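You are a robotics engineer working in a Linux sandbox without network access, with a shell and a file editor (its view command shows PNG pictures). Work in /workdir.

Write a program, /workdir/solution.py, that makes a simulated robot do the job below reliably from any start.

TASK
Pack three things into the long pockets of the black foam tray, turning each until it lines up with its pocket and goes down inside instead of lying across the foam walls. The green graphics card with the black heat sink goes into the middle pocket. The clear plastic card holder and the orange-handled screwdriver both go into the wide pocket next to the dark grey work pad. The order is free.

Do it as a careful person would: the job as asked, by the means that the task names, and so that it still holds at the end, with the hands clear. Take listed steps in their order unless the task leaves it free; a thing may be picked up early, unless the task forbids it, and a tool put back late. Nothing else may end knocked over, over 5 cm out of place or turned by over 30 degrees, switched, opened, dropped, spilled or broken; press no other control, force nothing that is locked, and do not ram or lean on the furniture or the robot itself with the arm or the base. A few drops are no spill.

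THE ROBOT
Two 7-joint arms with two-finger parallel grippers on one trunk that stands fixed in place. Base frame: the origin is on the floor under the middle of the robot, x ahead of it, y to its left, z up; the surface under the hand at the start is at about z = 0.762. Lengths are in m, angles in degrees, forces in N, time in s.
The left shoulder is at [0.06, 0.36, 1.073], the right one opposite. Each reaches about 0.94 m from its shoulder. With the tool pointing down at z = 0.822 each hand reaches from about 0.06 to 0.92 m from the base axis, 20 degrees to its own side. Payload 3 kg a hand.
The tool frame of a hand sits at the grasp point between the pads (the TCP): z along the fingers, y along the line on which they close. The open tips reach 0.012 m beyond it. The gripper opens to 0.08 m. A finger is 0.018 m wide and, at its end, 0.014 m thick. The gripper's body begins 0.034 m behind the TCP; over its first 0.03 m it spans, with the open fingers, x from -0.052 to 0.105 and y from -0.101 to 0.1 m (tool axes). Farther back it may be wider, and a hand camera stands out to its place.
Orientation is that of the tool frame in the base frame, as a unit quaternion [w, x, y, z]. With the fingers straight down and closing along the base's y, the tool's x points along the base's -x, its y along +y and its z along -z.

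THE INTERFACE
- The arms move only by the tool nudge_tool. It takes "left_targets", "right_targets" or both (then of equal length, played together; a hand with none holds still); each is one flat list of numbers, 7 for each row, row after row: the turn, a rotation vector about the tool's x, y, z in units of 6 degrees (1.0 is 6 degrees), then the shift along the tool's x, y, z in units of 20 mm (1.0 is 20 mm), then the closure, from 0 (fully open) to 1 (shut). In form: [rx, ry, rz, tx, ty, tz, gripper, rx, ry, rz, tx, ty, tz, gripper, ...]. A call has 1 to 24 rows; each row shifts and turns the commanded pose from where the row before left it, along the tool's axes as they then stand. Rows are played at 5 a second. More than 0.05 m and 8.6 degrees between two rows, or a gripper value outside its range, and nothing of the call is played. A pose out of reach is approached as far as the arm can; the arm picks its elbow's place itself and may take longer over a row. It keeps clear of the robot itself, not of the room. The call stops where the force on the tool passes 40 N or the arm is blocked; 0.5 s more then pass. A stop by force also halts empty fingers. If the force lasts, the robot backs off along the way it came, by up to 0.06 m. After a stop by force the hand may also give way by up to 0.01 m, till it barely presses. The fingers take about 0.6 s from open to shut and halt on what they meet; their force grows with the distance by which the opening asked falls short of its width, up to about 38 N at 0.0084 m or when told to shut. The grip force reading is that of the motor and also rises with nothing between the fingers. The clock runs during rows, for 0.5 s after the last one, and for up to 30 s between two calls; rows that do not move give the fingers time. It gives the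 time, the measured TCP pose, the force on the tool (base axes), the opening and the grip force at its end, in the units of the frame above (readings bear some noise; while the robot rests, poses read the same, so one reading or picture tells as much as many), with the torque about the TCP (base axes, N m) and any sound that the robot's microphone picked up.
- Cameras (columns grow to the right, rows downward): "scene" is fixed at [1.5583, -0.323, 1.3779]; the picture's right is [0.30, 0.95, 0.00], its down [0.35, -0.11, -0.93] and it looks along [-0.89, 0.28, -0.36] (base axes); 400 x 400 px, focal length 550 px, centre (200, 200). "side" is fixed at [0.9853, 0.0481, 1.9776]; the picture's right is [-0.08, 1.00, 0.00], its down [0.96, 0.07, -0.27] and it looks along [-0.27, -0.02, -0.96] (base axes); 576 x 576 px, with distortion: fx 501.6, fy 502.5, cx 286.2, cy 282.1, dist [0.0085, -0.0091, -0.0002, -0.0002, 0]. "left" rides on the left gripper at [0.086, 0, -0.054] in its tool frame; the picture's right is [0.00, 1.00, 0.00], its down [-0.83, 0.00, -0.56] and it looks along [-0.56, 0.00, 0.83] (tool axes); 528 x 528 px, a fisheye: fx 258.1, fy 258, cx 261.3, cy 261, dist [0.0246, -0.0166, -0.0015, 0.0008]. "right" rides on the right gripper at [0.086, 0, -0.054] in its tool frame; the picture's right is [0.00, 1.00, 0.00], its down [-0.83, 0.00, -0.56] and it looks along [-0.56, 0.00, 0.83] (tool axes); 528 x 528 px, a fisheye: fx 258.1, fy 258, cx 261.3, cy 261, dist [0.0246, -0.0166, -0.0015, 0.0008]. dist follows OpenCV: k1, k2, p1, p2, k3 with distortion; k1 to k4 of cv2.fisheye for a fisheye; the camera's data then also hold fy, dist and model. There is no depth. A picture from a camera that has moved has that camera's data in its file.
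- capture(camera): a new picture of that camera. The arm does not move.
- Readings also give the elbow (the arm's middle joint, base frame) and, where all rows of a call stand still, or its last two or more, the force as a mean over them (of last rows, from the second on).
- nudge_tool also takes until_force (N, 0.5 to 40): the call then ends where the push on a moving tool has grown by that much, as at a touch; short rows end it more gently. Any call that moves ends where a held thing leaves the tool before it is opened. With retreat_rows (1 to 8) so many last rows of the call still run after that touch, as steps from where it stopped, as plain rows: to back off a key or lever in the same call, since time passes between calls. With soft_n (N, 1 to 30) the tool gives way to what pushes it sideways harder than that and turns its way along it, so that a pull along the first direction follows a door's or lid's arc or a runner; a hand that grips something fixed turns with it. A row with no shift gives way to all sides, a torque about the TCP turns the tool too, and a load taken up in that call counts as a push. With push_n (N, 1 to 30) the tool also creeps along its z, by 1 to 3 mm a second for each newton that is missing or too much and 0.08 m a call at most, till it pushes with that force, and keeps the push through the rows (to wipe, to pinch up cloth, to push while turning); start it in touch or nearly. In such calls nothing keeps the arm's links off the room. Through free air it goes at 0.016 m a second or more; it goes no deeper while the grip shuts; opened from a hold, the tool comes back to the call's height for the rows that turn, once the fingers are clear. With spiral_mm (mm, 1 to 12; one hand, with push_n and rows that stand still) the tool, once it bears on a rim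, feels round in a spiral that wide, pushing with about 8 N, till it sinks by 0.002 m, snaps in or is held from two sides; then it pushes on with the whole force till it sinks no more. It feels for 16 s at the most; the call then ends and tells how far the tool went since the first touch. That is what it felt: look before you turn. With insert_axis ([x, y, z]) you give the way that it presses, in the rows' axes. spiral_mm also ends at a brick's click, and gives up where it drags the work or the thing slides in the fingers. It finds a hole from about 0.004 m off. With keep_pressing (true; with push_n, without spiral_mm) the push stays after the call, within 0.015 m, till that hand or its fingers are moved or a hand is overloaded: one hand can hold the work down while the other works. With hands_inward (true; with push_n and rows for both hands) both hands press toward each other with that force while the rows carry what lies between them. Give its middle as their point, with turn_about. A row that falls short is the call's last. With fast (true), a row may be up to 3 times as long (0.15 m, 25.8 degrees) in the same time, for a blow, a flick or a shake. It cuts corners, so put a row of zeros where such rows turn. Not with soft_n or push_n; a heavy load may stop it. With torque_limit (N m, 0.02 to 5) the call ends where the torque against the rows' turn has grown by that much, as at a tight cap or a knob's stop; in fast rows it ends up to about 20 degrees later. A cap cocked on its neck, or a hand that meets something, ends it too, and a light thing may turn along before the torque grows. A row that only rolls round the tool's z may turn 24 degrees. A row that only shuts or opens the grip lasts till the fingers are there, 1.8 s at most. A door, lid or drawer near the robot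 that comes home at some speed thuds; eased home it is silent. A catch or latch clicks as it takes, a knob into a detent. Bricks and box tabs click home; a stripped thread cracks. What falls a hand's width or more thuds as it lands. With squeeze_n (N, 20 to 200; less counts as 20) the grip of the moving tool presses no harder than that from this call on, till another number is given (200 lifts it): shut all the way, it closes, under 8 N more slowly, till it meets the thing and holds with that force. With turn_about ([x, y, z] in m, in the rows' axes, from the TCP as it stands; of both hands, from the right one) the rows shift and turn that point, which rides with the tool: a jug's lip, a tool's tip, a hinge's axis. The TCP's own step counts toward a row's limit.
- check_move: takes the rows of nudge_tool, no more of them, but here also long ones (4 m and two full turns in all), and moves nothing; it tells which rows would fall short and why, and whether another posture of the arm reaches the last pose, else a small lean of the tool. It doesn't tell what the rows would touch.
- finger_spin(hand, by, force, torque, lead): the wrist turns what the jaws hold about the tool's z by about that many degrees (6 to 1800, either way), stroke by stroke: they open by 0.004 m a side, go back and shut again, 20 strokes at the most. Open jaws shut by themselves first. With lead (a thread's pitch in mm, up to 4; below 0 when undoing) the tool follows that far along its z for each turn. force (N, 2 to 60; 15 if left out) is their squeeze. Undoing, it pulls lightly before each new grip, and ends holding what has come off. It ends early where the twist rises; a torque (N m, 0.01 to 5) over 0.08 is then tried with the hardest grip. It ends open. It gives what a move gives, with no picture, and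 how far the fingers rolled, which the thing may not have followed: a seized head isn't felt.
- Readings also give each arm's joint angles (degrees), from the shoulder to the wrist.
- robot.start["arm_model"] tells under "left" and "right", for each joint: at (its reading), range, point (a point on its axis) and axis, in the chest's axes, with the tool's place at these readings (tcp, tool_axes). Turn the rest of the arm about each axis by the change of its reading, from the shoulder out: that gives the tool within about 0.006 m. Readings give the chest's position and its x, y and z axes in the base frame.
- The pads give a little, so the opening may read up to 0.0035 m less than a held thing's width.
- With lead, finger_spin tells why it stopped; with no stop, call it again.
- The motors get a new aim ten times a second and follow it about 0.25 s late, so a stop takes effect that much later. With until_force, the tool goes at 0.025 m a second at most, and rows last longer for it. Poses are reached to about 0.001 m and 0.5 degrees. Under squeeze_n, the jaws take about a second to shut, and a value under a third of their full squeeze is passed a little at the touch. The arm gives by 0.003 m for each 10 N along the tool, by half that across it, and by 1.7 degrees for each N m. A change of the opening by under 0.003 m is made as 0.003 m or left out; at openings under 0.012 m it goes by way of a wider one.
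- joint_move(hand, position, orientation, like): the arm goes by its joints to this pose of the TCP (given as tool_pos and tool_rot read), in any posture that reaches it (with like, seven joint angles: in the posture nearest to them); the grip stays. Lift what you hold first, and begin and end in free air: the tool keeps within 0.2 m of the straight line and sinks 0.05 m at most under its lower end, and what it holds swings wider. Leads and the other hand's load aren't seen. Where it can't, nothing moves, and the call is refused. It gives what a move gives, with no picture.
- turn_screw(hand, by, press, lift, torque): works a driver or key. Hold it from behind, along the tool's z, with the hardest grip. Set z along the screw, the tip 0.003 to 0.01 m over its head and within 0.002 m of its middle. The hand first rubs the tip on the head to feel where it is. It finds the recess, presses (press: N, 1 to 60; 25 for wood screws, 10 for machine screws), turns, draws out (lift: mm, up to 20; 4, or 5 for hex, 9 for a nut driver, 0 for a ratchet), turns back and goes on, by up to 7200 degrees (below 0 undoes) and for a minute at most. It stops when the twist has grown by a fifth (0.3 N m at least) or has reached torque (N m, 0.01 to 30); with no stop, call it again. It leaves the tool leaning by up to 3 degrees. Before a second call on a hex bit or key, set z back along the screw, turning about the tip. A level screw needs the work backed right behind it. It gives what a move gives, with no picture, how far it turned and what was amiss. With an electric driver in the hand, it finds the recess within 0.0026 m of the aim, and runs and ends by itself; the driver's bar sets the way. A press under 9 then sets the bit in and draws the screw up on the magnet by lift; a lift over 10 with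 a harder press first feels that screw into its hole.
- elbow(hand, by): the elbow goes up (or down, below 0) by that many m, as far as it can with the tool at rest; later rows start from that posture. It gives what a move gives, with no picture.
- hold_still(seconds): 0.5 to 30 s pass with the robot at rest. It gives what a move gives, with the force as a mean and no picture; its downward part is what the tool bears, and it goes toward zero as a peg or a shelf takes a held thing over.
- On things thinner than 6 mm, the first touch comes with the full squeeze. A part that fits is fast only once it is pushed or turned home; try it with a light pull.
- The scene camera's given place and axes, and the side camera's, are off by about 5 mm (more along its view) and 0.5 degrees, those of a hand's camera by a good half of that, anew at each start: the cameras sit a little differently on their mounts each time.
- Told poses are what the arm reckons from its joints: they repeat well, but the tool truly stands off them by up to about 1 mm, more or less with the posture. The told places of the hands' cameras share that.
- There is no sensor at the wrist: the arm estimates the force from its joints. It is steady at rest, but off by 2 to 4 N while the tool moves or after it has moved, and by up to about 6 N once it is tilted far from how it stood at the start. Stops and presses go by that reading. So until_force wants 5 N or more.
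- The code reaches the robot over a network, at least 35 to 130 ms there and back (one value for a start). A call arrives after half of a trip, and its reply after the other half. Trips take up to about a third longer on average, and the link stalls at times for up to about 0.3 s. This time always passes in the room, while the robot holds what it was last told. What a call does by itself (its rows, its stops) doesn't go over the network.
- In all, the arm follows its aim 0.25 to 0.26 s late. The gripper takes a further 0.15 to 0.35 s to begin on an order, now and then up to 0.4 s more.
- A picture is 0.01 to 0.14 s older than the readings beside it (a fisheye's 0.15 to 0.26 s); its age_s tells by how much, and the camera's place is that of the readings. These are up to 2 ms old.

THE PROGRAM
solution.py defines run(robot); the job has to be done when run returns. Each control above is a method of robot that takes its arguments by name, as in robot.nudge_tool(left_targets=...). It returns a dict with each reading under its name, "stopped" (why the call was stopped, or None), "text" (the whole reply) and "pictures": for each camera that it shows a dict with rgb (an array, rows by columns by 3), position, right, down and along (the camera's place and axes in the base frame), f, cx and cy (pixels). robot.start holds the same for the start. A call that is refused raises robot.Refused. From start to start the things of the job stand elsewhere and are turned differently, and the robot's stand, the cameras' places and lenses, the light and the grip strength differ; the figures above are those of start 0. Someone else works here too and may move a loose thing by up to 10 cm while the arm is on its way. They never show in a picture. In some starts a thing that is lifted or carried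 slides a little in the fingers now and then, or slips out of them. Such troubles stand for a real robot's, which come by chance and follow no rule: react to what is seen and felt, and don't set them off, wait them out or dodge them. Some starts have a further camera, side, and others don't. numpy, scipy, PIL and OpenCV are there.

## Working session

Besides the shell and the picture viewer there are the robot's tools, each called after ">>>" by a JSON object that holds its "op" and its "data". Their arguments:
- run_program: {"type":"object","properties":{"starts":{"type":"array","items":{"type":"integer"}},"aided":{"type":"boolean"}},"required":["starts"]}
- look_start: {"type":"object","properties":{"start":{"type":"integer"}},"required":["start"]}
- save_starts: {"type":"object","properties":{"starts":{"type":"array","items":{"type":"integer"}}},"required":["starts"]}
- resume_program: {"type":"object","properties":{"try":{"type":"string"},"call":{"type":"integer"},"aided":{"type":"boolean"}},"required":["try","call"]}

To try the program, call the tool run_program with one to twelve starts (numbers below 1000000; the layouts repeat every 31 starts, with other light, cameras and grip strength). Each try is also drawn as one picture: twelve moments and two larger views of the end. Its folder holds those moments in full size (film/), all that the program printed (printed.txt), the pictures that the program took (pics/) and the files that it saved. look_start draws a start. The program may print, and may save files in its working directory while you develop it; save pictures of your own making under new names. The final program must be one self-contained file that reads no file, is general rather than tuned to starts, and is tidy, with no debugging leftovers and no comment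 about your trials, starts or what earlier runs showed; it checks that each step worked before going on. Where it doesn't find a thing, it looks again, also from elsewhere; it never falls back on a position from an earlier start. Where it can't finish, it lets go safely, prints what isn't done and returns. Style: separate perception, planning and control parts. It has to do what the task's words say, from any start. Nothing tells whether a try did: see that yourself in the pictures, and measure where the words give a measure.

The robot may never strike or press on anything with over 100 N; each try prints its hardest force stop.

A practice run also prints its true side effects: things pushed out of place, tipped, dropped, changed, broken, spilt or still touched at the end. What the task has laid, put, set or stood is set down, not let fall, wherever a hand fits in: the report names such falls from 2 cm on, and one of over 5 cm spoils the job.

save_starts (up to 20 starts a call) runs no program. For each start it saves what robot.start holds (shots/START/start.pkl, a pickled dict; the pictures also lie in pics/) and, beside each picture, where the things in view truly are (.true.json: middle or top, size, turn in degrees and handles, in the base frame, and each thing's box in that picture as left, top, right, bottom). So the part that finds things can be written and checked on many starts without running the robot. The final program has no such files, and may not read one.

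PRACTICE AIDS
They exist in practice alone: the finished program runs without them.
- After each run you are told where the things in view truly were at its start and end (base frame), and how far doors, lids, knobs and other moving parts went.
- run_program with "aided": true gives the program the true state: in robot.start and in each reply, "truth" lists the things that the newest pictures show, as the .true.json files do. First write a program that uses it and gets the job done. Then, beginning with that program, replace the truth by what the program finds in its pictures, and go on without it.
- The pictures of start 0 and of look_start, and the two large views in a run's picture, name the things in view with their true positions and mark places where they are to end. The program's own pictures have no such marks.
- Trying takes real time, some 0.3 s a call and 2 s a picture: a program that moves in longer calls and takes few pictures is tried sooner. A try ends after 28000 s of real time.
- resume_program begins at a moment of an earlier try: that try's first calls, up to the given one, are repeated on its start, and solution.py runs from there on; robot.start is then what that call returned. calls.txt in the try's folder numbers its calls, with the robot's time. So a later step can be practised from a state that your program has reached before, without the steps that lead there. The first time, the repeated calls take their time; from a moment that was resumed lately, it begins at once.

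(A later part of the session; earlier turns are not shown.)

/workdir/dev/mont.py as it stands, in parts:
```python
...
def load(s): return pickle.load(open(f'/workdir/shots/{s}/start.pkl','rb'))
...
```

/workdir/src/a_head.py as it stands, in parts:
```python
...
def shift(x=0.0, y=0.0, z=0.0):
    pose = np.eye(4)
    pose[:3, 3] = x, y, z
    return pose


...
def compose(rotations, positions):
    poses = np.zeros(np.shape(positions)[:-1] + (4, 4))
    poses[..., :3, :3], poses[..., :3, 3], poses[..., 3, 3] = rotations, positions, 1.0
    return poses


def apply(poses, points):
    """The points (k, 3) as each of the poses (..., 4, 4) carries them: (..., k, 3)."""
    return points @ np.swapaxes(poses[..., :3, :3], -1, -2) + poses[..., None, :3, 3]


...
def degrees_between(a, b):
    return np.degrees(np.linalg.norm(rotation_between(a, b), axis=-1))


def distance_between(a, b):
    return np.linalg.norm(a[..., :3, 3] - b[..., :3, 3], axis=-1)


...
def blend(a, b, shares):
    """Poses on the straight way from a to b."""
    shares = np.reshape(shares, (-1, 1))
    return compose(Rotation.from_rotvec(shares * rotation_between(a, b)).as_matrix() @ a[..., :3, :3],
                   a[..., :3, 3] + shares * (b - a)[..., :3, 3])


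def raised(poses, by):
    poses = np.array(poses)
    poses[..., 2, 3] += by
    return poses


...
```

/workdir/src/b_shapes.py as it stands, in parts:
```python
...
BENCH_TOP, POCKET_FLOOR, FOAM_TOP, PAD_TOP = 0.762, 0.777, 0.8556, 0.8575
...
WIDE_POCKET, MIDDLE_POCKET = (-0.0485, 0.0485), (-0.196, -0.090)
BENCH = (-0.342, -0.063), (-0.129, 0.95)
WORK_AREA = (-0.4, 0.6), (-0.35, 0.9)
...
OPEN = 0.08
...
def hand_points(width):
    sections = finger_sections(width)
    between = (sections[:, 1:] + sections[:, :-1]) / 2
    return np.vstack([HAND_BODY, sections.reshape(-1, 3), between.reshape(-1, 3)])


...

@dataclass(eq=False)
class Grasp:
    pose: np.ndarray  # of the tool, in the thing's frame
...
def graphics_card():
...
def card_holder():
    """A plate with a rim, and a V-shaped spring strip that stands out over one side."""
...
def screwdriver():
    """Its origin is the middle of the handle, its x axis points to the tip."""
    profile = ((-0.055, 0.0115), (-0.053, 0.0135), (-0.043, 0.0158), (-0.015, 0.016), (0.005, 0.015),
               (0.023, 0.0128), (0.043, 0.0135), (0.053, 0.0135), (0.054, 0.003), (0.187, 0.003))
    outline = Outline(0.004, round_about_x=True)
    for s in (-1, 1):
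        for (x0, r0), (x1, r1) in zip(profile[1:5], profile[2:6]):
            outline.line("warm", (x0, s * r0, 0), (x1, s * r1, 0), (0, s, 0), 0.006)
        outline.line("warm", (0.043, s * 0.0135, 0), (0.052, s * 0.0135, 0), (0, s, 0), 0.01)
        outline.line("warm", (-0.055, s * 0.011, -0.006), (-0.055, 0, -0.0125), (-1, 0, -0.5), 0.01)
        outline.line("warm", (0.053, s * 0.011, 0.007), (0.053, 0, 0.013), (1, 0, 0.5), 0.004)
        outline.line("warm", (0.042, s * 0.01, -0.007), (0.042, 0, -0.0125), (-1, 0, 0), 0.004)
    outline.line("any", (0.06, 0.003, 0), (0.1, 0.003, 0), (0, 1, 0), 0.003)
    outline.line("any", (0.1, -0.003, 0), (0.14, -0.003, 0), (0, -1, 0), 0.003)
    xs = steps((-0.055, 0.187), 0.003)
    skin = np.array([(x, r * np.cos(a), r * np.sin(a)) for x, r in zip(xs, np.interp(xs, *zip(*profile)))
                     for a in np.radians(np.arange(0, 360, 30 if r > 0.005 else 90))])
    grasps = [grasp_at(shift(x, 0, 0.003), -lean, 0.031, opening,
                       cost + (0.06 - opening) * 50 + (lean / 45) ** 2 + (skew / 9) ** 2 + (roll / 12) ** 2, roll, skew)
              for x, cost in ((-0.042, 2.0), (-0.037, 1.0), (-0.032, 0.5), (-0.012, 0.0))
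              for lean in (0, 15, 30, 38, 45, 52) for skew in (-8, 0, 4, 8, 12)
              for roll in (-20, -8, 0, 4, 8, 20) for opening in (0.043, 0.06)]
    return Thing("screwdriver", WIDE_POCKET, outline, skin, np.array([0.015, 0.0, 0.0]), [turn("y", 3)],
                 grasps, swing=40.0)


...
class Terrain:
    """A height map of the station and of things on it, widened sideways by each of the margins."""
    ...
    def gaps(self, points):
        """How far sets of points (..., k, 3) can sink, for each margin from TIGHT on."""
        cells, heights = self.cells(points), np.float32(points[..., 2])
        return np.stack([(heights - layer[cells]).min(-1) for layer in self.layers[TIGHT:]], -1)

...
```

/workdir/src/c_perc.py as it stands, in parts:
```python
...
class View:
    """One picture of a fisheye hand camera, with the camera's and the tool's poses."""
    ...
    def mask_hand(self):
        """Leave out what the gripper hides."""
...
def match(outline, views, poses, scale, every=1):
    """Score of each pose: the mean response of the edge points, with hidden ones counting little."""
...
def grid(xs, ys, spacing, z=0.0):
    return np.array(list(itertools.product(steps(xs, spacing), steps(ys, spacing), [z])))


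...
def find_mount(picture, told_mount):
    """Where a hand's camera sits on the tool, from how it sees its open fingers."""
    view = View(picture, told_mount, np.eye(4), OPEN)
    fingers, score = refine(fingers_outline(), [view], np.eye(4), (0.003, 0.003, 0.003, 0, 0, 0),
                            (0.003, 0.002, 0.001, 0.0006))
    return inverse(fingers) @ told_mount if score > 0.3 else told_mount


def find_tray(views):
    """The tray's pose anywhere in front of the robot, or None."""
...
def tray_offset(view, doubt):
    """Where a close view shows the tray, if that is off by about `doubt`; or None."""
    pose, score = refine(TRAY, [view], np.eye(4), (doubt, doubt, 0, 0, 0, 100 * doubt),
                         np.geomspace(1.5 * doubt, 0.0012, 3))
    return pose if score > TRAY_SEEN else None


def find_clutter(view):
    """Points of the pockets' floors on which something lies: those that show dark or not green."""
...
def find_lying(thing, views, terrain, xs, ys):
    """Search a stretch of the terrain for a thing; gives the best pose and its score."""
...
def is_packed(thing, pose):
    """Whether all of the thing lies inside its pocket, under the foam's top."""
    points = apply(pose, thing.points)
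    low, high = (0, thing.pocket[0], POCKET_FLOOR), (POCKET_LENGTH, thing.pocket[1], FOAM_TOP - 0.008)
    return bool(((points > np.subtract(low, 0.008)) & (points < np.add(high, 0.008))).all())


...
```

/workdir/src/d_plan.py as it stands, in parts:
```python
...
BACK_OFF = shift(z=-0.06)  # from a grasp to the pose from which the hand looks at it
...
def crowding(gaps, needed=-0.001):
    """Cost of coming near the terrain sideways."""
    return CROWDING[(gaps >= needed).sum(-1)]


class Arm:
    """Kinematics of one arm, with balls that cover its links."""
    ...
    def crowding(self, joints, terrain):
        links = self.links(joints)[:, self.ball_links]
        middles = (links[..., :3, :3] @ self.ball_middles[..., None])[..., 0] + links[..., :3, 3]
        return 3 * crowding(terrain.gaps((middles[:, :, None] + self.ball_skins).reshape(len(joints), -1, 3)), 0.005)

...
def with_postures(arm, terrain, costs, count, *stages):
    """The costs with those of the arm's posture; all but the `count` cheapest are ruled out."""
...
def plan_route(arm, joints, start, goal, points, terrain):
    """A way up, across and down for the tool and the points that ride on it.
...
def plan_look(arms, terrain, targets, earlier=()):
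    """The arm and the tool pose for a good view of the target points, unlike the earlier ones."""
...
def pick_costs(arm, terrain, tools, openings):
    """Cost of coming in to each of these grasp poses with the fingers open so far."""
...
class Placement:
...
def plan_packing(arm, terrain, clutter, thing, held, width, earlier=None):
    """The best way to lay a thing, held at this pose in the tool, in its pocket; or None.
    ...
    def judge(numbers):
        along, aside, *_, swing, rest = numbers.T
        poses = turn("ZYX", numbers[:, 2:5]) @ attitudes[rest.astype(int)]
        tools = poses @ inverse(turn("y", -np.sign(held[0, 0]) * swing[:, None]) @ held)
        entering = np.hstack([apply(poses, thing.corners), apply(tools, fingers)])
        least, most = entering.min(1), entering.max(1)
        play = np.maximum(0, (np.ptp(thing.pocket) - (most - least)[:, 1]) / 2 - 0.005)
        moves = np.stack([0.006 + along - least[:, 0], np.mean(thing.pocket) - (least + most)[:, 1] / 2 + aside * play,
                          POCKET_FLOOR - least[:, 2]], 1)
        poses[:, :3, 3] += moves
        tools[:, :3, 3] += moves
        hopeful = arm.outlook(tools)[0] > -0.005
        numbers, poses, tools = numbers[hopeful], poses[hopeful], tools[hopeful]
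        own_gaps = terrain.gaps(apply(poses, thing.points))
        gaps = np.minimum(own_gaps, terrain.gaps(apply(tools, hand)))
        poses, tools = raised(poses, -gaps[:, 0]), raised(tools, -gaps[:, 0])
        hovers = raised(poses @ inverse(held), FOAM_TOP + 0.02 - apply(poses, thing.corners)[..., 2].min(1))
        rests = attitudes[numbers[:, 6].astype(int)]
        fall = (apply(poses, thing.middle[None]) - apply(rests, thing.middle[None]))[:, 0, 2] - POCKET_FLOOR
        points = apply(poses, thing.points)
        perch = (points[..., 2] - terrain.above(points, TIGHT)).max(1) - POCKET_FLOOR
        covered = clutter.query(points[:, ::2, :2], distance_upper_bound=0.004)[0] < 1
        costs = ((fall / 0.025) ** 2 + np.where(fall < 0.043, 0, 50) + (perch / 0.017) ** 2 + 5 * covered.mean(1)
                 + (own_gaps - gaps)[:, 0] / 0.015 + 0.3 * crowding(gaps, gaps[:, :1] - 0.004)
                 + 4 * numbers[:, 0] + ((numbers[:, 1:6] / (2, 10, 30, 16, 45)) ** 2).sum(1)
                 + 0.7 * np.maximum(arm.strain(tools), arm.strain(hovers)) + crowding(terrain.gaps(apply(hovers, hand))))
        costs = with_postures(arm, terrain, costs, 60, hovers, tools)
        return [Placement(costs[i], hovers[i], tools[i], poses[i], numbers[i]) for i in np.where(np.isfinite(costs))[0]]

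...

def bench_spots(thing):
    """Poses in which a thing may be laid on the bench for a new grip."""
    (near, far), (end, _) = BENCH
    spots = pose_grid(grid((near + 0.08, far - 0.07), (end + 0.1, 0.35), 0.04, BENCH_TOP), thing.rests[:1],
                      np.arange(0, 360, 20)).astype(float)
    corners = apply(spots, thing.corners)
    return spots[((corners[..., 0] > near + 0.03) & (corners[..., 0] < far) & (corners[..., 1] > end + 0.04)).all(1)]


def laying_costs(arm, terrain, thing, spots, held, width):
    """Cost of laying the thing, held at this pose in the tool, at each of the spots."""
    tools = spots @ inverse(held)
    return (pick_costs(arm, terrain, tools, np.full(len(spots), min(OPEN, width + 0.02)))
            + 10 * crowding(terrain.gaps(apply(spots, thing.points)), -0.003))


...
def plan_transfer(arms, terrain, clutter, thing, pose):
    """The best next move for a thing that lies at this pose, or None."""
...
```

```bash
cd /workdir; python - <<'E'
s=open('src/d_plan.py').read()
s=s.replace("0.3 * crowding(gaps, gaps[:, :1] - 0.004)","0.1 * crowding(gaps, gaps[:, :1] - 0.004)")
s=s.replace('''@dataclass
class Transfer:''','''def plan_laying(arm, terrain, thing, held, width, near):
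    """A way to lay a held thing on the bench, as near as may be to the pose `near`; or None."""
    spots = np.vstack([bench_spots(thing), near[None]]) if is_on_bench(thing, near) else bench_spots(thing)
    tools = raised(spots @ inverse(held), 0.001)
    costs = (laying_costs(arm, terrain, thing, spots, held, width)
             + 40 * distance_between(near, spots) + degrees_between(near, spots) / 15)
    costs = with_postures(arm, terrain, costs, 60, tools @ BACK_OFF, tools)
    best = costs.argmin()
    return Placement(costs[best], tools[best] @ BACK_OFF, tools[best], spots[best]) if np.isfinite(costs[best]) else None


def plan_descent(terrain, placement, held, width):
    """Tool poses from the hover to the release: down, then the swing between the pads, if any."""
    unswung, shares = placement.pose @ inverse(held), np.linspace(0, 1, 25)
    way = np.vstack([blend(placement.hover, unswung, shares), blend(unswung, placement.tool, shares[2::2])])
    return raised(way, np.clip(0.0005 - terrain.gaps(apply(way, hand_points(width)))[:, 0], 0.0005, 0.03))


@dataclass
class Transfer:''')
s=s.replace('''    corners = apply(spots, thing.corners)
    return spots[((corners[..., 0] > near + 0.03) & (corners[..., 0] < far) & (corners[..., 1] > end + 0.04)).all(1)]
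''','''    return spots[is_on_bench(thing, spots)]
''').replace('''def bench_spots(thing):''','''def is_on_bench(thing, poses):
    (near, far), (end, _) = BENCH
    x, y, z = np.moveaxis(apply(poses, thing.corners), -1, 0)
    return ((x > near + 0.03) & (x < far) & (y > end + 0.04)).all(-1) & (abs(z.min(-1) - BENCH_TOP) < 0.002)


def bench_spots(thing):''')
open('src/d_plan.py','w').write(s)
s=open('src/b_shapes.py').read()
s=s.replace("((-0.042, 2.0), (-0.037, 1.0)","((-0.042, 3.0), (-0.037, 1.2)")
open('src/b_shapes.py','w').write(s)
E
cat > src/e_ctrl.py <<'E'


# ======================================================================================
# Control
# ======================================================================================

class Trouble(Exception):
    """A step did not go as planned."""


def paced(way, metres, degrees, gentle_end=0.0):
    """Poses along a way, one for each row: at most so far apart, and closer toward both ends."""
    efforts = np.maximum(distance_between(way[:-1], way[1:]) / metres, degrees_between(way[:-1], way[1:]) / degrees)
    marks = np.r_[0, np.cumsum(efforts + 1e-9)]
    stops, left = [], marks[-1]
    while left > 0.01:
        stops.append(marks[-1] - left)
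        left -= min(1.0, 0.35 * len(stops), 0.3 + 0.35 * max(0.0, left - gentle_end / metres))
    stops = np.array(stops[1:] + [marks[-1]])
    after = np.clip(np.searchsorted(marks, stops), 1, len(marks) - 1)
    return blend(way[after - 1], way[after], (stops - marks[after - 1]) / (marks[after] - marks[after - 1]))


class Hand:
    """One arm with its gripper and camera."""

    def __init__(self, robot, readings, side):
        self.robot, self.readings, self.side = robot, readings, side
        self.arm = Arm(robot.start, side)
        self.closure = 0.0
        self.gripped = None  # width of what it holds
        self.parked = False
        self.told_mount = inverse(self.pose) @ self.camera_pose(robot.start["pictures"][side])
        self.mount = find_mount(robot.start["pictures"][side], self.told_mount)

    def reading(self, name):
        return np.array(self.readings[f"{self.side}_{name}"], float)

    @property
    def pose(self):
        attitude = Rotation.from_quat(np.roll(self.reading("tool_rot"), -1)).as_matrix()
        return self.arm.frame @ compose(attitude, self.reading("tool_pos"))

    @property
    def width(self):
        return float(self.reading("width"))

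    @property
    def joints(self):
        return np.radians(self.reading("joint angles"))

    def camera_pose(self, picture):
        axes = np.transpose([picture[name] for name in ("right", "down", "along")])
        return self.arm.frame @ compose(Rotation.from_matrix(axes).as_matrix(), picture["position"])

    def view(self, picture):
        tool = self.camera_pose(picture) @ inverse(self.told_mount)
        return View(picture, tool @ self.mount, tool, self.width).mask_hand()

    def look(self):
        return self.view(self.robot.capture(camera=self.side)["pictures"][self.side])

    def play(self, poses, **options):
        """Go through the poses, a row for each; gives why the robot stopped, or None."""
        self.parked = False
        for first in range(0, len(poses), 24):
            chain = np.vstack([self.pose[None], poses[first:first + 24]])
            moves = inverse(chain[:-1]) @ chain[1:]
            turns = np.degrees(Rotation.from_matrix(moves[:, :3, :3]).as_rotvec())
            rows = np.c_[turns / 6, moves[:, :3, 3] / 0.02, np.full(len(moves), self.closure)]
            try:
                reply = self.robot.nudge_tool(**{f"{self.side}_targets": rows.ravel().tolist()}, **options)
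            except self.robot.Refused as refusal:
                raise Trouble(f"a move was refused: {refusal}") from refusal
            self.readings.update(reply)
            if self.gripped and self.width < self.gripped / 3:
                self.gripped = None
                raise Trouble("it has left the fingers")
            if reply["stopped"]:
                return reply["stopped"]
        return None

    def glide(self, way):
        """Go along a way through free air."""
        poses = paced(np.vstack([self.pose[None], way]), *((0.03, 6) if self.gripped else (0.04, 7)))
        stopped = self.play(np.vstack([poses, poses[-1:]]))
        if stopped or distance_between(self.pose, way[-1]) > 0.01:
            raise Trouble(f"the {self.side} hand did not get through: {stopped or 'out of reach'}")

    def creep(self, way, gentle_end=0.0):
        """Go slowly along a way till its end or a touch; gives how far from its end the tool stays."""
        start = self.pose
        for _ in range(5):
            unloaded = self.reading("contact_force")
            poses = paced(np.vstack([self.pose[None], way]), 0.005, 2, gentle_end)
            if not self.play(poses, until_force=7):
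                break
            if np.linalg.norm(self.reading("contact_force") - unloaded) > 4.5:
                self.ease_off(start)
                break
            way = way[min(len(way) - 1, 1 + np.argmin(distance_between(self.pose, way)
                                                      + degrees_between(self.pose, way) / 400)):]
        return distance_between(self.pose, way[-1])

    def ease_off(self, start):
        """Take the pressure off what the tool has touched."""
        self.play(blend(self.pose, start, min(1.0, 0.0012 / (distance_between(self.pose, start) + 1e-6))))

    def open(self, width):
        self.gripped, self.closure = None, float(np.clip(1 - width / OPEN, 0, 1))
        if abs(self.width - width) > 0.002:
            self.play(self.pose[None])

    def grip(self, width):
        """Shut the fingers; whether they have met something of about this width."""
        self.closure = 1.0
        self.play(self.pose[None])
        self.gripped = self.width if abs(self.width - width) < 0.006 else None
        return self.gripped is not None


class Packer:
    """Does the job, and keeps what is known about where the things lie."""

    def __init__(self, robot):
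        readings = dict(robot.start)
        self.hands = {side: Hand(robot, readings, side) for side in ("left", "right")}
        self.arms = {side: hand.arm for side, hand in self.hands.items()}
        self.things = [graphics_card(), screwdriver(), card_holder()]
        self.poses = {}  # where each thing was last seen or is expected
        self.seen = set()  # the things whose pose a picture has borne out since they were last handled
        self.clutter = None
        self.first_pictures = robot.start["pictures"]

    # ---- knowledge

    def terrain(self, without=None):
        return Terrain([(thing, pose) for thing, pose in self.poses.items() if thing is not without])

    def rebase(self, tray, views):
        """Make the frame in which all is reckoned that of the tray, just found at this pose."""
        change = inverse(tray)
        for arm in self.arms.values():
            arm.frame = change @ arm.frame
        for view in views:
            view.camera, view.tool = change @ view.camera, change @ view.tool
        self.poses = {thing: change @ pose for thing, pose in self.poses.items()}

    def sight(self, thing, views, everywhere=False):
        """Find a thing in the views, about where it is expected or everywhere; whether it shows."""
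        terrain, expected = self.terrain(thing), self.poses.get(thing)
        fits = [] if expected is None else [fit_lying(thing, views, terrain, expected)]
        area = WORK_AREA if everywhere or expected is None else expected[:2, 3:] + (-0.14, 0.14)
        pose, score = max(fits + [find_lying(thing, views, terrain, *area)], key=lambda fit: fit[1])
        self.seen.discard(thing)
        if score > THING_SEEN:
            self.poses[thing] = pose
            self.seen.add(thing)
        return thing in self.seen

    def is_done(self, thing):
        return thing in self.seen and is_packed(thing, self.poses[thing])

    # ---- moving about

    def travel(self, hand, goal, load=None, held=None):
        """Take a hand, and what it holds, to a pose in free air."""
        points = hand_points(hand.width)
        if load:
            points = np.vstack([points, apply(held, load.points)])
        route = plan_route(hand.arm, hand.joints, hand.pose, goal, points, self.terrain(load))
        if route is None:
            raise Trouble(f"there is no free way for the {hand.side} hand")
        for way, clear in route:
            if distance_between(way[0], way[-1]) < 0.0005 and degrees_between(way[0], way[-1]) < 0.3:
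                continue
            if clear:
                hand.glide(way[1:])
            elif hand.creep(way[1:]) > 0.004:
                raise Trouble(f"the {hand.side} hand has touched something on its way")

    def park(self, hand):
        if not hand.parked:
            self.travel(hand, hand.arm.frame @ shift(0.33, 0.45 if hand.side == "left" else -0.42, 1.16) @ DOWN)
            hand.parked = True

    def hand_for_work(self, side):
        """The hand on that side, once the other one is out of its way."""
        self.park(self.hands["left" if side == "right" else "right"])
        return self.hands[side]

    def look_at(self, targets, earlier=()):
        """A view of the target points, from elsewhere than the earlier views."""
        choice = plan_look({side: (hand.arm, hand.pose) for side, hand in self.hands.items()}, self.terrain(),
                           targets, [view.camera[:3, 3] for view in earlier])
        if choice is None:
            raise Trouble("no hand can get a view")
        hand = self.hand_for_work(choice[0])
        self.travel(hand, choice[1])
        hand.open(OPEN)
        return hand.look()

    # ---- finding

    def survey(self):
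        """Find the tray, the things and what already lies in the pockets."""
        views = [hand.view(self.first_pictures[side]) for side, hand in self.hands.items()]
        tray = find_tray(views)
        for change in (shift(z=0.07), shift(-0.08, 0, 0.03), shift(0.12)):
            if tray is None:
                for hand in self.hands.values():
                    hand.creep((change @ hand.pose)[None])
                views = [hand.look() for hand in self.hands.values()]
                tray = find_tray(views)
        if tray is None:
            raise Trouble("the tray is not to be seen")
        self.rebase(tray, views)
        for thing in self.things:
            self.sight(thing, views)
        views = []
        for _ in range(3):
            views.append(self.look_at(POCKET_FLOORS, views))
            tray = tray_offset(views[-1], 0.006)
            if tray is not None:
                self.rebase(tray, views)
                self.clutter = cKDTree(find_clutter(views[-1])[:, :2])
                return
        raise Trouble("the pockets are not to be seen from close by")

    def search(self, thing):
        """Look for a thing from several places, first where it is expected, till it shows."""
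        views = []
        stretches = [grid(*stretch) for stretch in SEARCH_STRETCHES]
        if thing in self.poses:
            expected = self.poses[thing]
            stretches.sort(key=lambda points: np.linalg.norm(points - expected[:3, 3], axis=1).min())
            stretches = [raised_points(apply(expected, thing.corners))] * 2 + stretches
        for targets in stretches:
            try:
                views.append(self.look_at(targets, views))
            except Trouble:
                continue
            if self.sight(thing, views[-1:], everywhere=len(views) > 1):
                return True
        return False

    # ---- handling

    def pick(self, hand, thing, grasp):
        """Look at the thing from just above, take it and lift it; gives its pose in the tool."""
        terrain, planned = self.terrain(thing), self.poses[thing]
        self.travel(hand, planned @ grasp.pose @ BACK_OFF)
        hand.open(grasp.opening)
        if not self.sight(thing, [hand.look()]):
            raise Trouble("it is no longer where it was")
        tool = self.poses[thing] @ grasp.pose
        if (distance_between(hand.pose, tool @ BACK_OFF) > 0.012 or degrees_between(hand.pose, tool) > 8
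                or not np.isfinite(pick_costs(hand.arm, terrain, tool[None], np.array([grasp.opening]))[0])):
            raise Trouble("it lies otherwise than planned for")
        self.seen.discard(thing)
        short = hand.creep(blend(tool @ BACK_OFF, tool, np.linspace(0.1, 1, 12)), gentle_end=0.005)
        taken = short < 0.004 and hand.grip(grasp.width)
        if not taken:
            hand.open(grasp.opening)
        lifted = hand.creep(blend(hand.pose, tool @ BACK_OFF, np.linspace(0.1, 1, 10))) < 0.01
        if not taken:
            raise Trouble("the fingers have not got it")
        if not lifted:
            raise Trouble("it is caught on something")
        return inverse(grasp.squared)

    def check_held(self, hand, thing, held, view):
        """The thing's pose in the tool as the view shows it."""
        fits = [fit_held(thing, view, held, slide, degrees) for slide, degrees in ((0.002, 3), (0.004, 8), (0.006, 20))]
        held, score = max(fits, key=lambda fit: fit[1])
        if score < HELD_SEEN:
            raise Trouble("it does not sit in the fingers as it should")
        return held

    def put(self, hand, thing, held, placement, spot):
        """Carry a held thing to its pocket or, without a placement there, to a spot on the bench."""
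        terrain = self.terrain(thing)
        for attempt in range(5):
            view = hand.look()
            held = self.check_held(hand, thing, held, view)
            over_pocket = attempt > 0 and placement is not None
            if over_pocket and (tray := tray_offset(view, 0.002)) is not None:
                self.rebase(tray, [view])
            if placement is not None:
                placement = (plan_packing(hand.arm, terrain, self.clutter, thing, held, hand.gripped, placement)
                             or plan_packing(hand.arm, terrain, self.clutter, thing, held, hand.gripped))
            chosen = placement or plan_laying(hand.arm, terrain, thing, held, hand.gripped, spot)
            if chosen is None:
                raise Trouble("there is no place for it")
            try:
                self.travel(hand, chosen.hover, thing, held)
                if placement is not None and not over_pocket:
                    continue
                descent = plan_descent(terrain, chosen, held, hand.gripped)
                short = hand.creep(descent, gentle_end=0.006)
            finally:
                self.poses[thing] = hand.pose @ held
            if short < 0.012:
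                self.let_go(hand, chosen.hover)
                self.poses[thing] = chosen.pose
                return
            hand.creep(descent[:1])
        raise Trouble("it does not go down")

    def let_go(self, hand, hover):
        """Open as far as there is room, and draw the fingers out toward the hover pose."""
        widths = np.minimum(hand.gripped + np.array([0.022, 0.014, 0.01]), OPEN)
        hand.open(next((width for width in widths if BARE_STATION.gaps(apply(hand.pose, hand_points(width)))[1] > -0.002),
                       hand.gripped + 0.007))
        hand.creep(compose(hand.pose[:3, :3], hover[:3, 3])[None])

    def free_hands(self, thing):
        """Set down whatever a hand still holds, right under it, and lift the hands off the work."""
        for hand in self.hands.values():
            try:
                if hand.gripped:
                    hover = hand.pose
                    hand.creep(raised(hover, BENCH_TOP - hover[2, 3])[None])
                    self.let_go(hand, hover)
                elif hand.closure == 1.0:
                    hand.open(0.03)
            except Trouble:
                pass
            rise = FOAM_TOP + 0.03 - hand.pose[2, 3]
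            if rise > 0 and BARE_STATION.gaps(apply(hand.pose, hand_points(hand.width)))[-1] < 0.02:
                hand.creep(raised(hand.pose, rise)[None])

    def pack(self, thing):
        """Move a thing, by as many grips as it takes, till it is seen in its pocket."""
        for _ in range(9):
            try:
                if thing not in self.seen and not self.search(thing):
                    print(f"The {thing.name} is not to be found.")
                    return
                if self.is_done(thing):
                    return
                transfer = plan_transfer(self.arms, self.terrain(thing), self.clutter, thing, self.poses[thing])
                if transfer is None:
                    self.seen.discard(thing)
                    raise Trouble("no hand can take it as it lies")
                hand = self.hand_for_work(transfer.side)
                origin = self.poses[thing]
                held = self.pick(hand, thing, transfer.grasp)
                self.put(hand, thing, held, transfer.placement, origin if transfer.spot is None else transfer.spot)
                hand.open(OPEN)
                self.sight(thing, [hand.look()])
            except Trouble as trouble:
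                print(f"Trouble with the {thing.name}: {trouble}.")
                self.free_hands(thing)

    def run(self):
        self.survey()
        for _ in range(3):
            for thing in self.things:
                self.pack(thing)
            view = self.look_at(POCKET_FLOORS)
            for thing in self.things:
                if not self.sight(thing, [view]):
                    self.search(thing)
            if all(self.is_done(thing) for thing in self.things):
                return


def raised_points(points):
    return points + (0, 0, 0.005)


POCKET_FLOORS = np.vstack([grid((0.03, 0.27), (low + 0.02, high - 0.02), 0.04, POCKET_FLOOR + 0.005)
                           for low, high in (WIDE_POCKET, MIDDLE_POCKET)])
SEARCH_STRETCHES = [((-0.3, -0.05), (-0.1, 0.2), 0.05, BENCH_TOP + 0.01), ((-0.3, -0.05), (0.2, 0.5), 0.05, BENCH_TOP + 0.01),
                    ((-0.3, -0.05), (0.5, 0.7), 0.05, BENCH_TOP + 0.01), ((0.0, 0.3), (-0.2, 0.14), 0.05, FOAM_TOP),
                    ((0.03, 0.3), (-0.17, -0.11), 0.03, POCKET_FLOOR + 0.01), ((0.03, 0.3), (-0.03, 0.03), 0.03, POCKET_FLOOR + 0.01),
                    ((-0.02, 0.05), (0.12, 0.45), 0.05, PAD_TOP + 0.01)]
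HELD_SEEN = 0.2


def run(robot):
    packer = Packer(robot)
    try:
        packer.run()
    except Trouble as trouble:
        print(f"Stopped: {trouble}.")
    for hand in packer.hands.values():
        try:
            packer.park(hand)
        except Trouble as trouble:
            print(f"Could not draw back: {trouble}.")
    left = [thing.name for thing in packer.things if not packer.is_done(thing)]
    print(f"Not packed: {', '.join(left)}." if left else "All three things are packed.")
E
cat > dev/footer.py <<'E'


# ---------------- development only ----------------
import pickle as _pk, time as _tm, traceback as _tb
_LOG=[]; _ST={}
def _d(p): return 'None' if p is None else f"{(p[:3,3]*1000).round(1).tolist()} ypr{Rotation.from_matrix(p[:3,:3]).as_euler('ZYX',degrees=True).round(1).tolist()}"
def _wrap(obj,name,fmt):
    f=obj[name] if isinstance(obj,dict) else getattr(obj,name)
    def g(*a,**k):
        t=_tm.process_time()
        try: r=f(*a,**k)
        except Trouble as e:
            print(f"   !! {name}: {e}"); raise
        m=fmt(r,*a,**k)
        if m: print(f"[{_ST['r'].get('time_s',0):.0f}s c{_ST['n']}] {name}: {m} ({_tm.process_time()-t:.1f})")
        return r
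    if isinstance(obj,dict): obj[name]=g
    else: setattr(obj,name,g)
class _Rob:
    def __init__(s,r): s.r=r; s.start=r.start; s.Refused=r.Refused; _ST['r']=r.start; _ST['n']=0
    def __getattr__(s,n):
        def g(**k):
            r=getattr(s.r,n)(**k); _ST['n']+=1
            if n=='capture': _ST['truth']=r.get('truth')
            else:
                _ST['r']=r
                if r.get('stopped'):
                    h='left' if 'left_targets' in k else 'right'
                    print(f"   stop c{_ST['n']}: {r['stopped'][:70]} F {r[h+'_contact_force']} w {r[h+'_width']} z {r[h+'_tool_pos'][2]}")
                snd=[l for l in r.get('text','').split('\n') if 'sound' in l.lower()]
                if snd: print('   ',snd)
            return r
        return g
def _look(v,hand):
    _LOG.append(dict(n=_ST['n'],side=hand.side,picture=v.picture,camera=v.camera,tool=v.tool,width=v.width,frame=hand.arm.frame,truth=_ST.get('truth'),poses={t.name:p for t,p in _ST['p'].poses.items()},gripped=hand.gripped))
    return f"#{len(_LOG)-1} {hand.side} tool {_d(v.tool@inverse(DOWN))} q {np.degrees(hand.joints).round().tolist()}"
G=globals()
_wrap(Hand,'look',_look)
_wrap(G,'find_tray',lambda r,*a:_d(r)); _wrap(G,'tray_offset',lambda r,v,d:_d(r)+(f" sc {match(TRAY,[v],r[None],.0012)[0]:.2f}" if r is not None else ''))
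_fl=fit_lying; _SC=[]
def fit_lying(*a,**k):
    r=_fl(*a,**k); _SC.append(r); return r
def _sight(r,s,t,v,**k):
    sc=[round(float(x[1]),2) for x in _SC]; _SC.clear()
    if _LOG: _LOG[-1].setdefault('fits',{})[t.name]=(s.poses.get(t),r,max(sc+[0]))
    return f"{t.name} {r} {_d(s.poses.get(t))} {sc}"
_wrap(Packer,'sight',_sight)
_fh=fit_held; _HC=[]
def fit_held(*a,**k):
    r=_fh(*a,**k); _HC.append(round(float(r[1]),2)); return r
def _ch(r,s,h,t,held,v):
    sc=list(_HC); _HC.clear(); _LOG[-1]['held']=(t.name,r); return f"{t.name} change {_d(r@inverse(held))} {sc} w {h.width}"
_wrap(Packer,'check_held',_ch)
_wrap(G,'plan_transfer',lambda r,*a:'None' if r is None else f"{r.side} cost {r.cost:.1f} grasp {_d(r.grasp.pose@inverse(DOWN))} open {r.grasp.opening} spot {_d(r.spot)}")
_wrap(G,'plan_descent',lambda r,t,p,*a:f"cost {p.cost:.1f} thing {_d(p.pose)} tool {_d(p.tool@inverse(DOWN))} swing {None if p.numbers is None else round(p.numbers[5])}")
_wrap(Hand,'creep',lambda r,h,*a,**k:f"short {r*1000:.1f} F {h.reading('contact_force').tolist()}" if r>0.0015 or k else None)
_wrap(Hand,'grip',lambda r,h,w:f"{r} w {h.width}")
_run=run; _pi=Packer.__init__
def _init(s,r): _ST['p']=s; _pi(s,r)
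Packer.__init__=_init
def run(robot):
    try: _run(_Rob(robot))
    except Exception: print(_tb.format_exc())
    finally:
        print('time',_ST['r'].get('time_s'),'calls',_ST['n'],'cpu',round(_tm.process_time())); _pk.dump(_LOG,open('log.pkl','wb'))
E
cat > build.sh <<'E'
#!/bin/sh
cd /workdir; cat src/*.py > solution.py; [ "$1" = dev ] && cat dev/footer.py >> solution.py; python -c "import solution" && wc -l solution.py
E
chmod +x build.sh; ./build.sh dev
```

```text
1413 solution.py
```

>>> {"op": "run_program", "data": {"starts": [1], "aided": true}}

```text
start 1: the program ran to its end; ended at 345 s after 122 calls; force stops 0; side effects: none; picture: runs/006_start1/film.png
truly, at the start (base frame, m): graphics card middle [0.654, 0.128, 0.77], turned -135.0 degrees; foam tray cable pocket top [0.816, -0.388, 0.777], turned -135.0 degrees; cross screwdriver middle [0.94, -0.128, 0.871], turned -47.0 degrees; foam tray screw pocket top [0.918, -0.286, 0.777], turned -135.0 degrees; clear card holder middle [0.748, 0.312, 0.784], turned 86.0 degrees; side panel middle [0.67, -0.429, 0.935], turned 45.0 degrees; wide drive power plug middle [0.713, -0.306, 0.78], turned 52.0 degrees; data plug middle [0.779, -0.294, 0.78], turned 50.0 degrees; drive power cable middle [0.765, -0.354, 0.779]; card slot cover middle [0.965, 0.019, 0.921], turned -132.0 degrees; narrow supply plug middle [0.817, -0.363, 0.78], turned -46.0 degrees; data plug middle [0.845, -0.401, 0.78], turned -10.0 degrees; data cable middle [0.852, -0.406, 0.779]
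truly, at the end (base frame, m): graphics card middle [0.681, -0.259, 0.788], turned 136.0 degrees; foam tray cable pocket top [0.816, -0.388, 0.777], turned -135.0 degrees; cross screwdriver middle [0.848, -0.207, 0.789], turned -41.0 degrees; foam tray screw pocket top [0.918, -0.286, 0.777], turned -135.0 degrees; clear card holder middle [0.798, -0.153, 0.829], turned -140.0 degrees; side panel middle [0.67, -0.429, 0.935], turned 45.0 degrees
truly, parts that move: fan rotor turns from 0 (shut) to 360 (open) degrees: -0 at the start, -0 to -0 on the way, -0 at the end; processor fan rotor turns from 0 (shut) to 360 (open) degrees: -0 at the start, -0 to -0 on the way, -0 at the end; power supply fan rotor turns from 0 (shut) to 360 (open) degrees: 0 at the start, 0 to 0 on the way, 0 at the end; drive cage flap turns from 0 (shut) to 95 (open) degrees: -0 at the start, -0 to -0 on the way, -0 at the end
8, 0.52, 0.49, 0.3, 0.52, 0.42, 0.42] (0.2)
[310s c111] plan_transfer: None (2.4)
Trouble with the screwdriver: no hand can take it as it lies.
[310s c112] look: #28 left tool [-277.8, 496.8, 1031.0] ypr[44.9, -15.1, -0.1] q [12.0, 55.0, -37.0, 52.0, 35.0, 66.0, -18.0] (0.0)
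[310s c112] sight: screwdriver True [-70.0, 727.1, 903.8] ypr[19.3, 0.3, 0.0] [0.51, 0.52, 0.51, 0.42, 0.34, 0.39, 0.41] (0.2)
[310s c112] plan_transfer: None (2.4)
Trouble with the screwdriver: no hand can take it as it lies.
[310s c113] look: #29 left tool [-277.8, 496.8, 1031.0] ypr[44.9, -15.1, -0.1] q [12.0, 55.0, -37.0, 52.0, 35.0, 66.0, -18.0] (0.0)
[310s c113] sight: screwdriver True [-71.5, 725.5, 904.9] ypr[19.5, 0.6, 0.0] [0.5, 0.52, 0.51, 0.37, 0.44, 0.34, 0.42] (0.3)
[310s c113] plan_transfer: None (2.3)
Trouble with the screwdriver: no hand can take it as it lies.
[310s c114] look: #30 left tool [-277.8, 496.8, 1031.0] ypr[44.9, -15.1, -0.1] q [12.0, 55.0, -37.0, 52.0, 35.0, 66.0, -18.0] (0.0)
[310s c114] sight: screwdriver True [-74.6, 722.6, 906.1] ypr[19.6, 0.7, 0.0] [0.51, 0.52, 0.52, 0.41, 0.38, 0.39, 0.44] (0.2)
[310s c114] plan_transfer: None (2.3)
Trouble with the screwdriver: no hand can take it as it lies.
[310s c115] look: #31 left tool [-277.8, 496.8, 1031.0] ypr[44.9, -15.1, -0.1] q [12.0, 55.0, -37.0, 52.0, 35.0, 66.0, -18.0] (0.0)
[310s c115] sight: screwdriver True [-70.7, 725.9, 904.4] ypr[19.6, 0.4, 0.0] [0.51, 0.51, 0.42, 0.39, 0.43, 0.39, 0.51] (0.3)
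[310s c115] plan_transfer: None (2.4)
Trouble with the screwdriver: no hand can take it as it lies.
[310s c116] look: #32 left tool [-277.8, 496.8, 1031.0] ypr[44.9, -15.1, -0.1] q [12.0, 55.0, -37.0, 52.0, 35.0, 66.0, -18.0] (0.0)
[310s c116] sight: screwdriver True [-75.8, 721.5, 906.7] ypr[19.7, 0.9, 0.0] [0.5, 0.51, 0.39, 0.38, 0.42, 0.51, 0.51] (0.3)
[310s c116] plan_transfer: None (2.5)
Trouble with the screwdriver: no hand can take it as it lies.
[338s c120] look: #33 right tool [175.7, -48.8, 1011.6] ypr[44.9, -0.0, -0.1] q [17.0, 47.0, -16.0, 58.0, 12.0, 76.0, 3.0] (0.0)
[338s c120] sight: graphics card True [79.4, -146.5, 779.6] ypr[-179.1, -1.1, -1.0] [0.7, 0.7, 0.34, 0.36, 0.27, 0.36, 0.35] (0.4)
[338s c120] sight: screwdriver True [-23.1, 673.5, 891.8] ypr[109.5, 14.6, 0.0] [0.15, 0.5, 0.62, 0.5, 0.44, 0.5, 0.49] (0.2)
[338s c120] sight: card holder True [86.0, 10.8, 783.1] ypr[-1.2, 2.9, 2.5] [0.49, 0.49, 0.48, 0.44, 0.44, 0.3, 0.34] (0.3)
Not packed: screwdriver.
time 345.2 calls 122 cpu 89
```

```bash
cd /workdir; head -90 runs/006_start1/printed.txt | cut -c1-230
```

```text
[0s c0] find_tray: [727.2, -98.3, 0.0] ypr[-44.9, 0.0, 0.0] (1.7)
[0s c0] sight: graphics card True [-211.9, 103.6, 763.6] ypr[-0.7, 0.2, 3.5] [0.54, 0.36, 0.55, 0.53, 0.32, 0.27] (3.2)
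[0s c0] sight: screwdriver True [111.7, 130.0, 873.5] ypr[-1.7, 3.5, -0.0] [0.66, 0.66, 0.48, 0.53, 0.5, 0.42] (2.0)
[0s c0] sight: card holder True [-272.6, 299.9, 764.5] ypr[-139.9, 0.1, -1.9] [0.61, 0.41, 0.42, 0.61, 0.31, 0.36] (2.8)
[23s c5] look: #0 right tool [175.3, -48.4, 1011.8] ypr[44.9, -0.0, -0.0] q [6.0, 46.0, 2.0, 59.0, -2.0, 76.0, 8.0] (0.0)
[23s c5] tray_offset: [-2.3, 2.2, 0.0] ypr[-0.3, 0.0, 0.0] sc 0.61 (0.0)
[23s c5] plan_transfer: right cost 2.8 grasp [45.0, -3.0, 16.5] ypr[-180.0, 0.0, 0.0] open 0.062 spot None (2.0)
[31s c8] look: #1 right tool [-165.1, 93.1, 839.8] ypr[179.8, -0.1, -3.4] q [18.0, 56.0, 26.0, 73.0, -26.0, 53.0, -87.0] (0.0)
[31s c8] sight: graphics card True [-208.0, 107.0, 762.1] ypr[0.4, 0.7, -0.2] [0.56, 0.56, 0.58, 0.55, 0.48, 0.59, 0.57] (0.4)
Trouble with the graphics card: it lies otherwise than planned for.
[31s c8] plan_transfer: right cost 2.8 grasp [45.0, -3.0, 16.5] ypr[-180.0, 0.0, 0.0] open 0.062 spot None (1.8)
[35s c10] look: #2 right tool [-162.4, 107.6, 838.4] ypr[-179.9, -0.7, 0.3] q [21.0, 62.0, 25.0, 60.0, -24.0, 63.0, -90.0] (0.0)
[35s c10] sight: graphics card True [-208.2, 107.1, 762.0] ypr[0.2, 0.8, 0.0] [0.6, 0.59, 0.61, 0.6, 0.61, 0.59, 0.57] (0.4)
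[39s c11] creep: short 0.7 F [0.3, 0.5, 0.4] (0.0)
[41s c12] grip: True w 0.0455 (0.0)
[44s c14] look: #3 right tool [-161.7, 106.9, 837.3] ypr[-179.8, -0.9, 0.0] q [21.0, 62.0, 25.0, 61.0, -24.0, 62.0, -90.0] (0.0)
[44s c14] check_held: graphics card change [-4.9, -1.3, 3.0] ypr[-1.5, -0.6, -2.4] [0.53, 0.46, 0.44] w 0.0455 (0.1)
[55s c18] look: #4 right tool [38.9, -145.8, 932.3] ypr[0.9, 17.0, -3.2] q [11.0, 26.0, -2.0, 102.0, 14.0, 66.0, 46.0] (0.0)
[55s c18] check_held: graphics card change [-1.4, -0.3, 0.2] ypr[-0.5, 0.3, -0.9] [0.48, 0.43, 0.43] w 0.0455 (0.1)
[55s c18] tray_offset: [0.5, -1.4, 0.0] ypr[0.3, 0.0, 0.0] sc 0.46 (0.0)
[60s c20] plan_descent: cost 2.0 thing [82.2, -147.4, 800.0] ypr[-177.2, -16.6, -0.5] tool [38.7, -144.8, 833.6] ypr[0.7, 16.9, -3.4] swing 0 (0.0)
[66s c22] creep: short 0.4 F [0.4, 0.9, 1.0] (0.0)
[72s c24] creep: short 1.8 F [-0.7, 0.4, 0.0] (0.0)
[74s c26] look: #5 right tool [36.3, -145.2, 933.5] ypr[0.5, 16.8, -3.5] q [11.0, 26.0, -1.0, 102.0, 13.0, 66.0, 47.0] (0.0)
[74s c26] sight: graphics card True [80.8, -146.1, 781.3] ypr[-178.9, 2.1, 0.7] [0.39, 0.33, 0.39, 0.27, 0.32, 0.29, 0.27] (0.4)
[74s c26] plan_transfer: right cost 6.6 grasp [-37.0, 0.0, 3.0] ypr[1.8, -37.6, 10.1] open 0.043 spot None (4.9)
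[83s c29] look: #6 right tool [43.0, 119.9, 927.9] ypr[-0.3, -34.1, 10.4] q [37.0, 58.0, -19.0, 60.0, -19.0, 44.0, 83.0] (0.0)
[83s c29] sight: screwdriver True [111.7, 130.8, 873.6] ypr[-4.4, -0.1, 0.0] [0.65, 0.54, 0.65, 0.64, 0.39, 0.46, 0.48] (0.4)
Trouble with the screwdriver: it lies otherwise than planned for.
[83s c29] plan_transfer: left cost 9.7 grasp [-42.0, 0.0, 3.0] ypr[-6.2, -37.6, 10.1] open 0.043 spot None (3.7)
[99s c33] look: #7 left tool [32.8, 130.9, 923.4] ypr[-10.6, -37.8, 10.1] q [17.0, 58.0, 13.0, 66.0, 1.0, 19.0, -32.0] (0.0)
[99s c33] sight: screwdriver True [90.4, 136.1, 877.0] ypr[-178.0, -6.1, -0.0] [0.59, 0.53, 0.52, 0.64, 0.54, 0.62, 0.63] (0.4)
Trouble with the screwdriver: it lies otherwise than planned for.
[99s c33] plan_transfer: None (2.7)
Trouble with the screwdriver: no hand can take it as it lies.
[112s c38] look: #8 left tool [-40.3, 137.5, 1047.1] ypr[-0.1, -15.0, 0.2] q [18.0, 44.0, 8.0, 61.0, -1.0, 61.0, -21.0] (0.0)
[112s c38] sight: screwdriver True [112.8, 128.6, 872.3] ypr[-6.3, 2.0, -0.0] [0.46, 0.66, 0.66, 0.34, 0.49, 0.67, 0.48] (0.4)
[112s c38] plan_transfer: right cost 10.3 grasp [-32.0, 0.0, 3.0] ypr[-175.9, 44.4, -11.2] open 0.043 spot None (4.0)
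[129s c42] look: #9 right tool [40.7, 123.5, 921.0] ypr[177.7, 42.6, -11.3] q [47.0, 62.0, -34.0, 63.0, -14.0, 40.0, -93.0] (0.0)
[129s c42] sight: screwdriver True [109.4, 132.5, 874.0] ypr[-2.6, 3.5, -0.0] [0.74, 0.75, 0.47, 0.37, 0.46, 0.37, 0.75] (0.3)
Trouble with the screwdriver: it lies otherwise than planned for.
[129s c42] plan_transfer: left cost 10.6 grasp [-42.0, 0.0, 3.0] ypr[-4.0, -44.9, 5.6] open 0.043 spot None (3.5)
[147s c47] look: #10 left tool [28.1, 131.9, 923.3] ypr[-6.6, -41.2, 5.2] q [15.0, 57.0, 16.0, 69.0, 8.0, 16.0, -37.0] (0.0)
[147s c47] sight: screwdriver True [91.6, 136.2, 877.5] ypr[-178.0, -4.5, -0.0] [0.46, 0.42, 0.65, 0.66, 0.47, 0.43, 0.58] (0.4)
Trouble with the screwdriver: it lies otherwise than planned for.
[147s c47] plan_transfer: None (2.5)
Trouble with the screwdriver: no hand can take it as it lies.
[160s c52] look: #11 left tool [-39.3, 137.1, 1045.1] ypr[0.2, -15.3, 0.0] q [19.0, 44.0, 7.0, 61.0, 1.0, 61.0, -22.0] (0.0)
[160s c52] sight: screwdriver True [112.0, 128.3, 873.5] ypr[-6.2, 0.9, -0.0] [0.48, 0.69, 0.7, 0.41, 0.7, 0.5, 0.71] (0.4)
[160s c52] plan_transfer: right cost 8.6 grasp [-37.0, 0.0, 3.0] ypr[1.8, -37.6, 10.1] open 0.043 spot None (4.9)
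[175s c55] look: #12 right tool [41.4, 122.9, 920.7] ypr[-4.7, -37.0, 10.1] q [37.0, 61.0, -18.0, 55.0, -24.0, 49.0, 90.0] (0.0)
[175s c55] sight: screwdriver True [107.4, 130.3, 874.6] ypr[-3.4, 0.4, -0.0] [0.62, 0.55, 0.61, 0.56, 0.62, 0.61, 0.54] (0.4)
[180s c56] creep: short 2.3 F [-2.6, 0.3, -0.7] (0.0)
[182s c57] grip: True w 0.0304 (0.0)
[185s c59] look: #13 right tool [33.2, 123.1, 923.9] ypr[-1.8, -37.3, 10.4] q [38.0, 59.0, -18.0, 60.0, -25.0, 45.0, 89.0] (0.0)
[185s c59] check_held: screwdriver change [0.1, -1.8, 4.0] ypr[9.3, 6.7, 6.7] [0.55, 0.43, 0.43] w 0.0304 (0.1)
[188s c61] look: #14 right tool [38.0, 2.3, 934.2] ypr[9.3, -32.5, -0.5] q [38.0, 36.0, -19.0, 95.0, -29.0, 37.0, 82.0] (0.0)
[188s c61] check_held: screwdriver change [-1.2, 0.6, -0.4] ypr[0.7, -3.4, 1.8] [0.57, 0.57, 0.55] w 0.0304 (0.1)
[188s c61] tray_offset: [0.1, 1.3, 0.0] ypr[-0.1, 0.0, 0.0] sc 0.52 (0.0)
[189s c62] plan_descent: cost 1.5 thing [78.5, 2.4, 820.9] ypr[0.1, 12.7, -2.3] tool [40.0, 3.1, 834.5] ypr[13.1, -29.0, -0.1] swing 0 (0.0)
[196s c64] creep: short 0.7 F [-1.8, -1.2, 0.3] (0.0)
[203s c68] look: #15 right tool [38.7, 2.5, 934.0] ypr[13.1, -29.0, 0.1] q [35.0, 36.0, -16.0, 95.0, -25.0, 36.0, 74.0] (0.0)
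[203s c68] sight: screwdriver True [104.9, 3.6, 788.7] ypr[2.3, 3.0, -0.0] [0.53, 0.58, 0.59, 0.42, 0.56, 0.41, 0.27] (0.4)
[203s c68] plan_transfer: left cost 7.7 grasp [-29.0, -8.0, 35.0] ypr[90.0, -8.0, 0.0] open 0.045 spot None (2.4)
[216s c72] look: #16 left tool [-257.7, 325.8, 857.5] ypr[-50.1, -6.2, -0.1] q [9.0, 44.0, -9.0, 85.0, 16.0, 53.0, -102.0] (0.0)
[216s c72] sight: card holder True [-272.8, 303.6, 762.4] ypr[-139.1, -0.6, 0.5] [0.73, 0.73, 0.72, 0.36, 0.74, 0.19, 0.71] (0.4)
[221s c73] creep: short 0.3 F [1.7, -0.5, -0.8] (0.0)
[223s c74] grip: True w 0.0194 (0.0)
[226s c76] look: #17 left tool [-260.7, 336.6, 855.7] ypr[-49.2, -8.6, -0.4] q [6.0, 46.0, -7.0, 82.0, 17.0, 54.0, -103.0] (0.0)
[226s c76] check_held: card holder change [-0.9, -0.8, 2.2] ypr[0.1, -3.1, 0.1] [0.43, 0.32, 0.34] w 0.0194 (0.1)
[235s c80] look: #18 left tool [52.3, -7.0, 922.4] ypr[91.2, -2.7, -15.1] q [43.0, 74.0, -26.0, 28.0, 26.0, 65.0, 76.0] (0.0)
[235s c80] check_held: card holder change [0.8, 1.0, -0.2] ypr[-0.5, 1.4, 0.3] [0.53, 0.53, 0.51] w 0.0194 (0.1)
[235s c80] tray_offset: [2.0, -1.9, 0.0] ypr[0.1, 0.0, 0.0] sc 0.47 (0.0)
[239s c82] plan_descent: cost 7.2 thing [90.7, 1.5, 816.3] ypr[0.1, -17.0, -3.2] tool [52.2, -4.8, 843.6] ypr[90.7, -3.1, -16.7] swing 0 (0.0)
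[244s c83] creep: short 1.1 F [-1.3, 0.4, -0.8] (0.0)
[250s c87] look: #19 left tool [53.3, -6.0, 924.5] ypr[90.7, -2.7, -16.6] q [44.0, 71.0, -24.0, 35.0, 25.0, 61.0, 75.0] (0.0)
[250s c87] sight: card holder True [88.8, 13.3, 781.2] ypr[-2.9, -1.8, 7.8] [0.49, 0.51, 0.1, 0.25, 0.35, 0.28, 0.38] (0.4)
[262s c91] look: #20 right tool [174.6, -49.2, 1011.4] ypr[45.3, 0.2, 0.1] q [29.0, 52.0, -40.0, 57.0, 31.0, 80.0, -4.0] (0.0)
[262s c91] sight: graphics card True [79.6, -146.7, 779.0] ypr[-179.1, -1.2, -1.1] [0.62, 0.69, 0.35, 0.34, 0.33, 0.63, 0.38] (0.4)
[262s c91] sight: screwdriver True [-30.4, -112.3, 853.7] ypr[1.9, 3.2, -0.0] [0.37, 0.35, 0.38, 0.38, 0.35, 0.35, 0.2] (0.3)
[262s c91] sight: card holder True [84.3, 12.4, 780.4] ypr[-1.3, 1.6, 3.2] [0.49, 0.49, 0.34, 0.29, 0.39, 0.36, 0.4] (0.3)
[262s c91] plan_transfer: right cost 2.9 grasp [-32.0, 0.0, 3.0] ypr[0.0, -15.0, 0.0] open 0.06 spot None (2.4)
[269s c94] look: #21 right tool [-75.0, -112.8, 917.0] ypr[1.7, -12.0, 0.1] q [86.0, 34.0, -62.0, 122.0, 28.0, 40.0, 51.0] (0.0)
[269s c94] sight: screwdriver True [121.3, 2.8, 822.1] ypr[-6.8, 7.6, 0.0] [0.21, 0.38, 0.41, 0.41, 0.41, 0.21, 0.45] (0.3)
Trouble with the screwdriver: it lies otherwise than planned for.
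[274s c97] look: #22 right tool [184.7, -73.8, 1011.0] ypr[0.0, 0.1, -0.0] q [33.0, 51.0, -47.0, 64.0, 36.0, 79.0, 36.0] (0.0)
[274s c97] sight: graphics card True [78.6, -143.8, 781.4] ypr[-178.7, 0.4, -7.2] [0.71, 0.7, 0.36, 0.71, 0.26, 0.66, 0.17] (0.3)
[274s c97] sight: screwdriver True [-33.1, 68.3, 848.4] ypr[-20.6, -19.4, -0.0] [0.27, 0.36, 0.31, 0.44, 0.4, 0.42, 0.36] (0.2)
[274s c97] sight: card holder True [81.8, 10.7, 784.7] ypr[-3.0, 3.7, -3.4] [0.43, 0.43, 0.48, 0.43, 0.23, 0.24, 0.29] (0.3)
[274s c97] plan_transfer: right cost 4.1 grasp [-32.0, 0.0, 3.0] ypr[-176.0, 0.0, -4.0] open 0.06 spot None (2.1)
```

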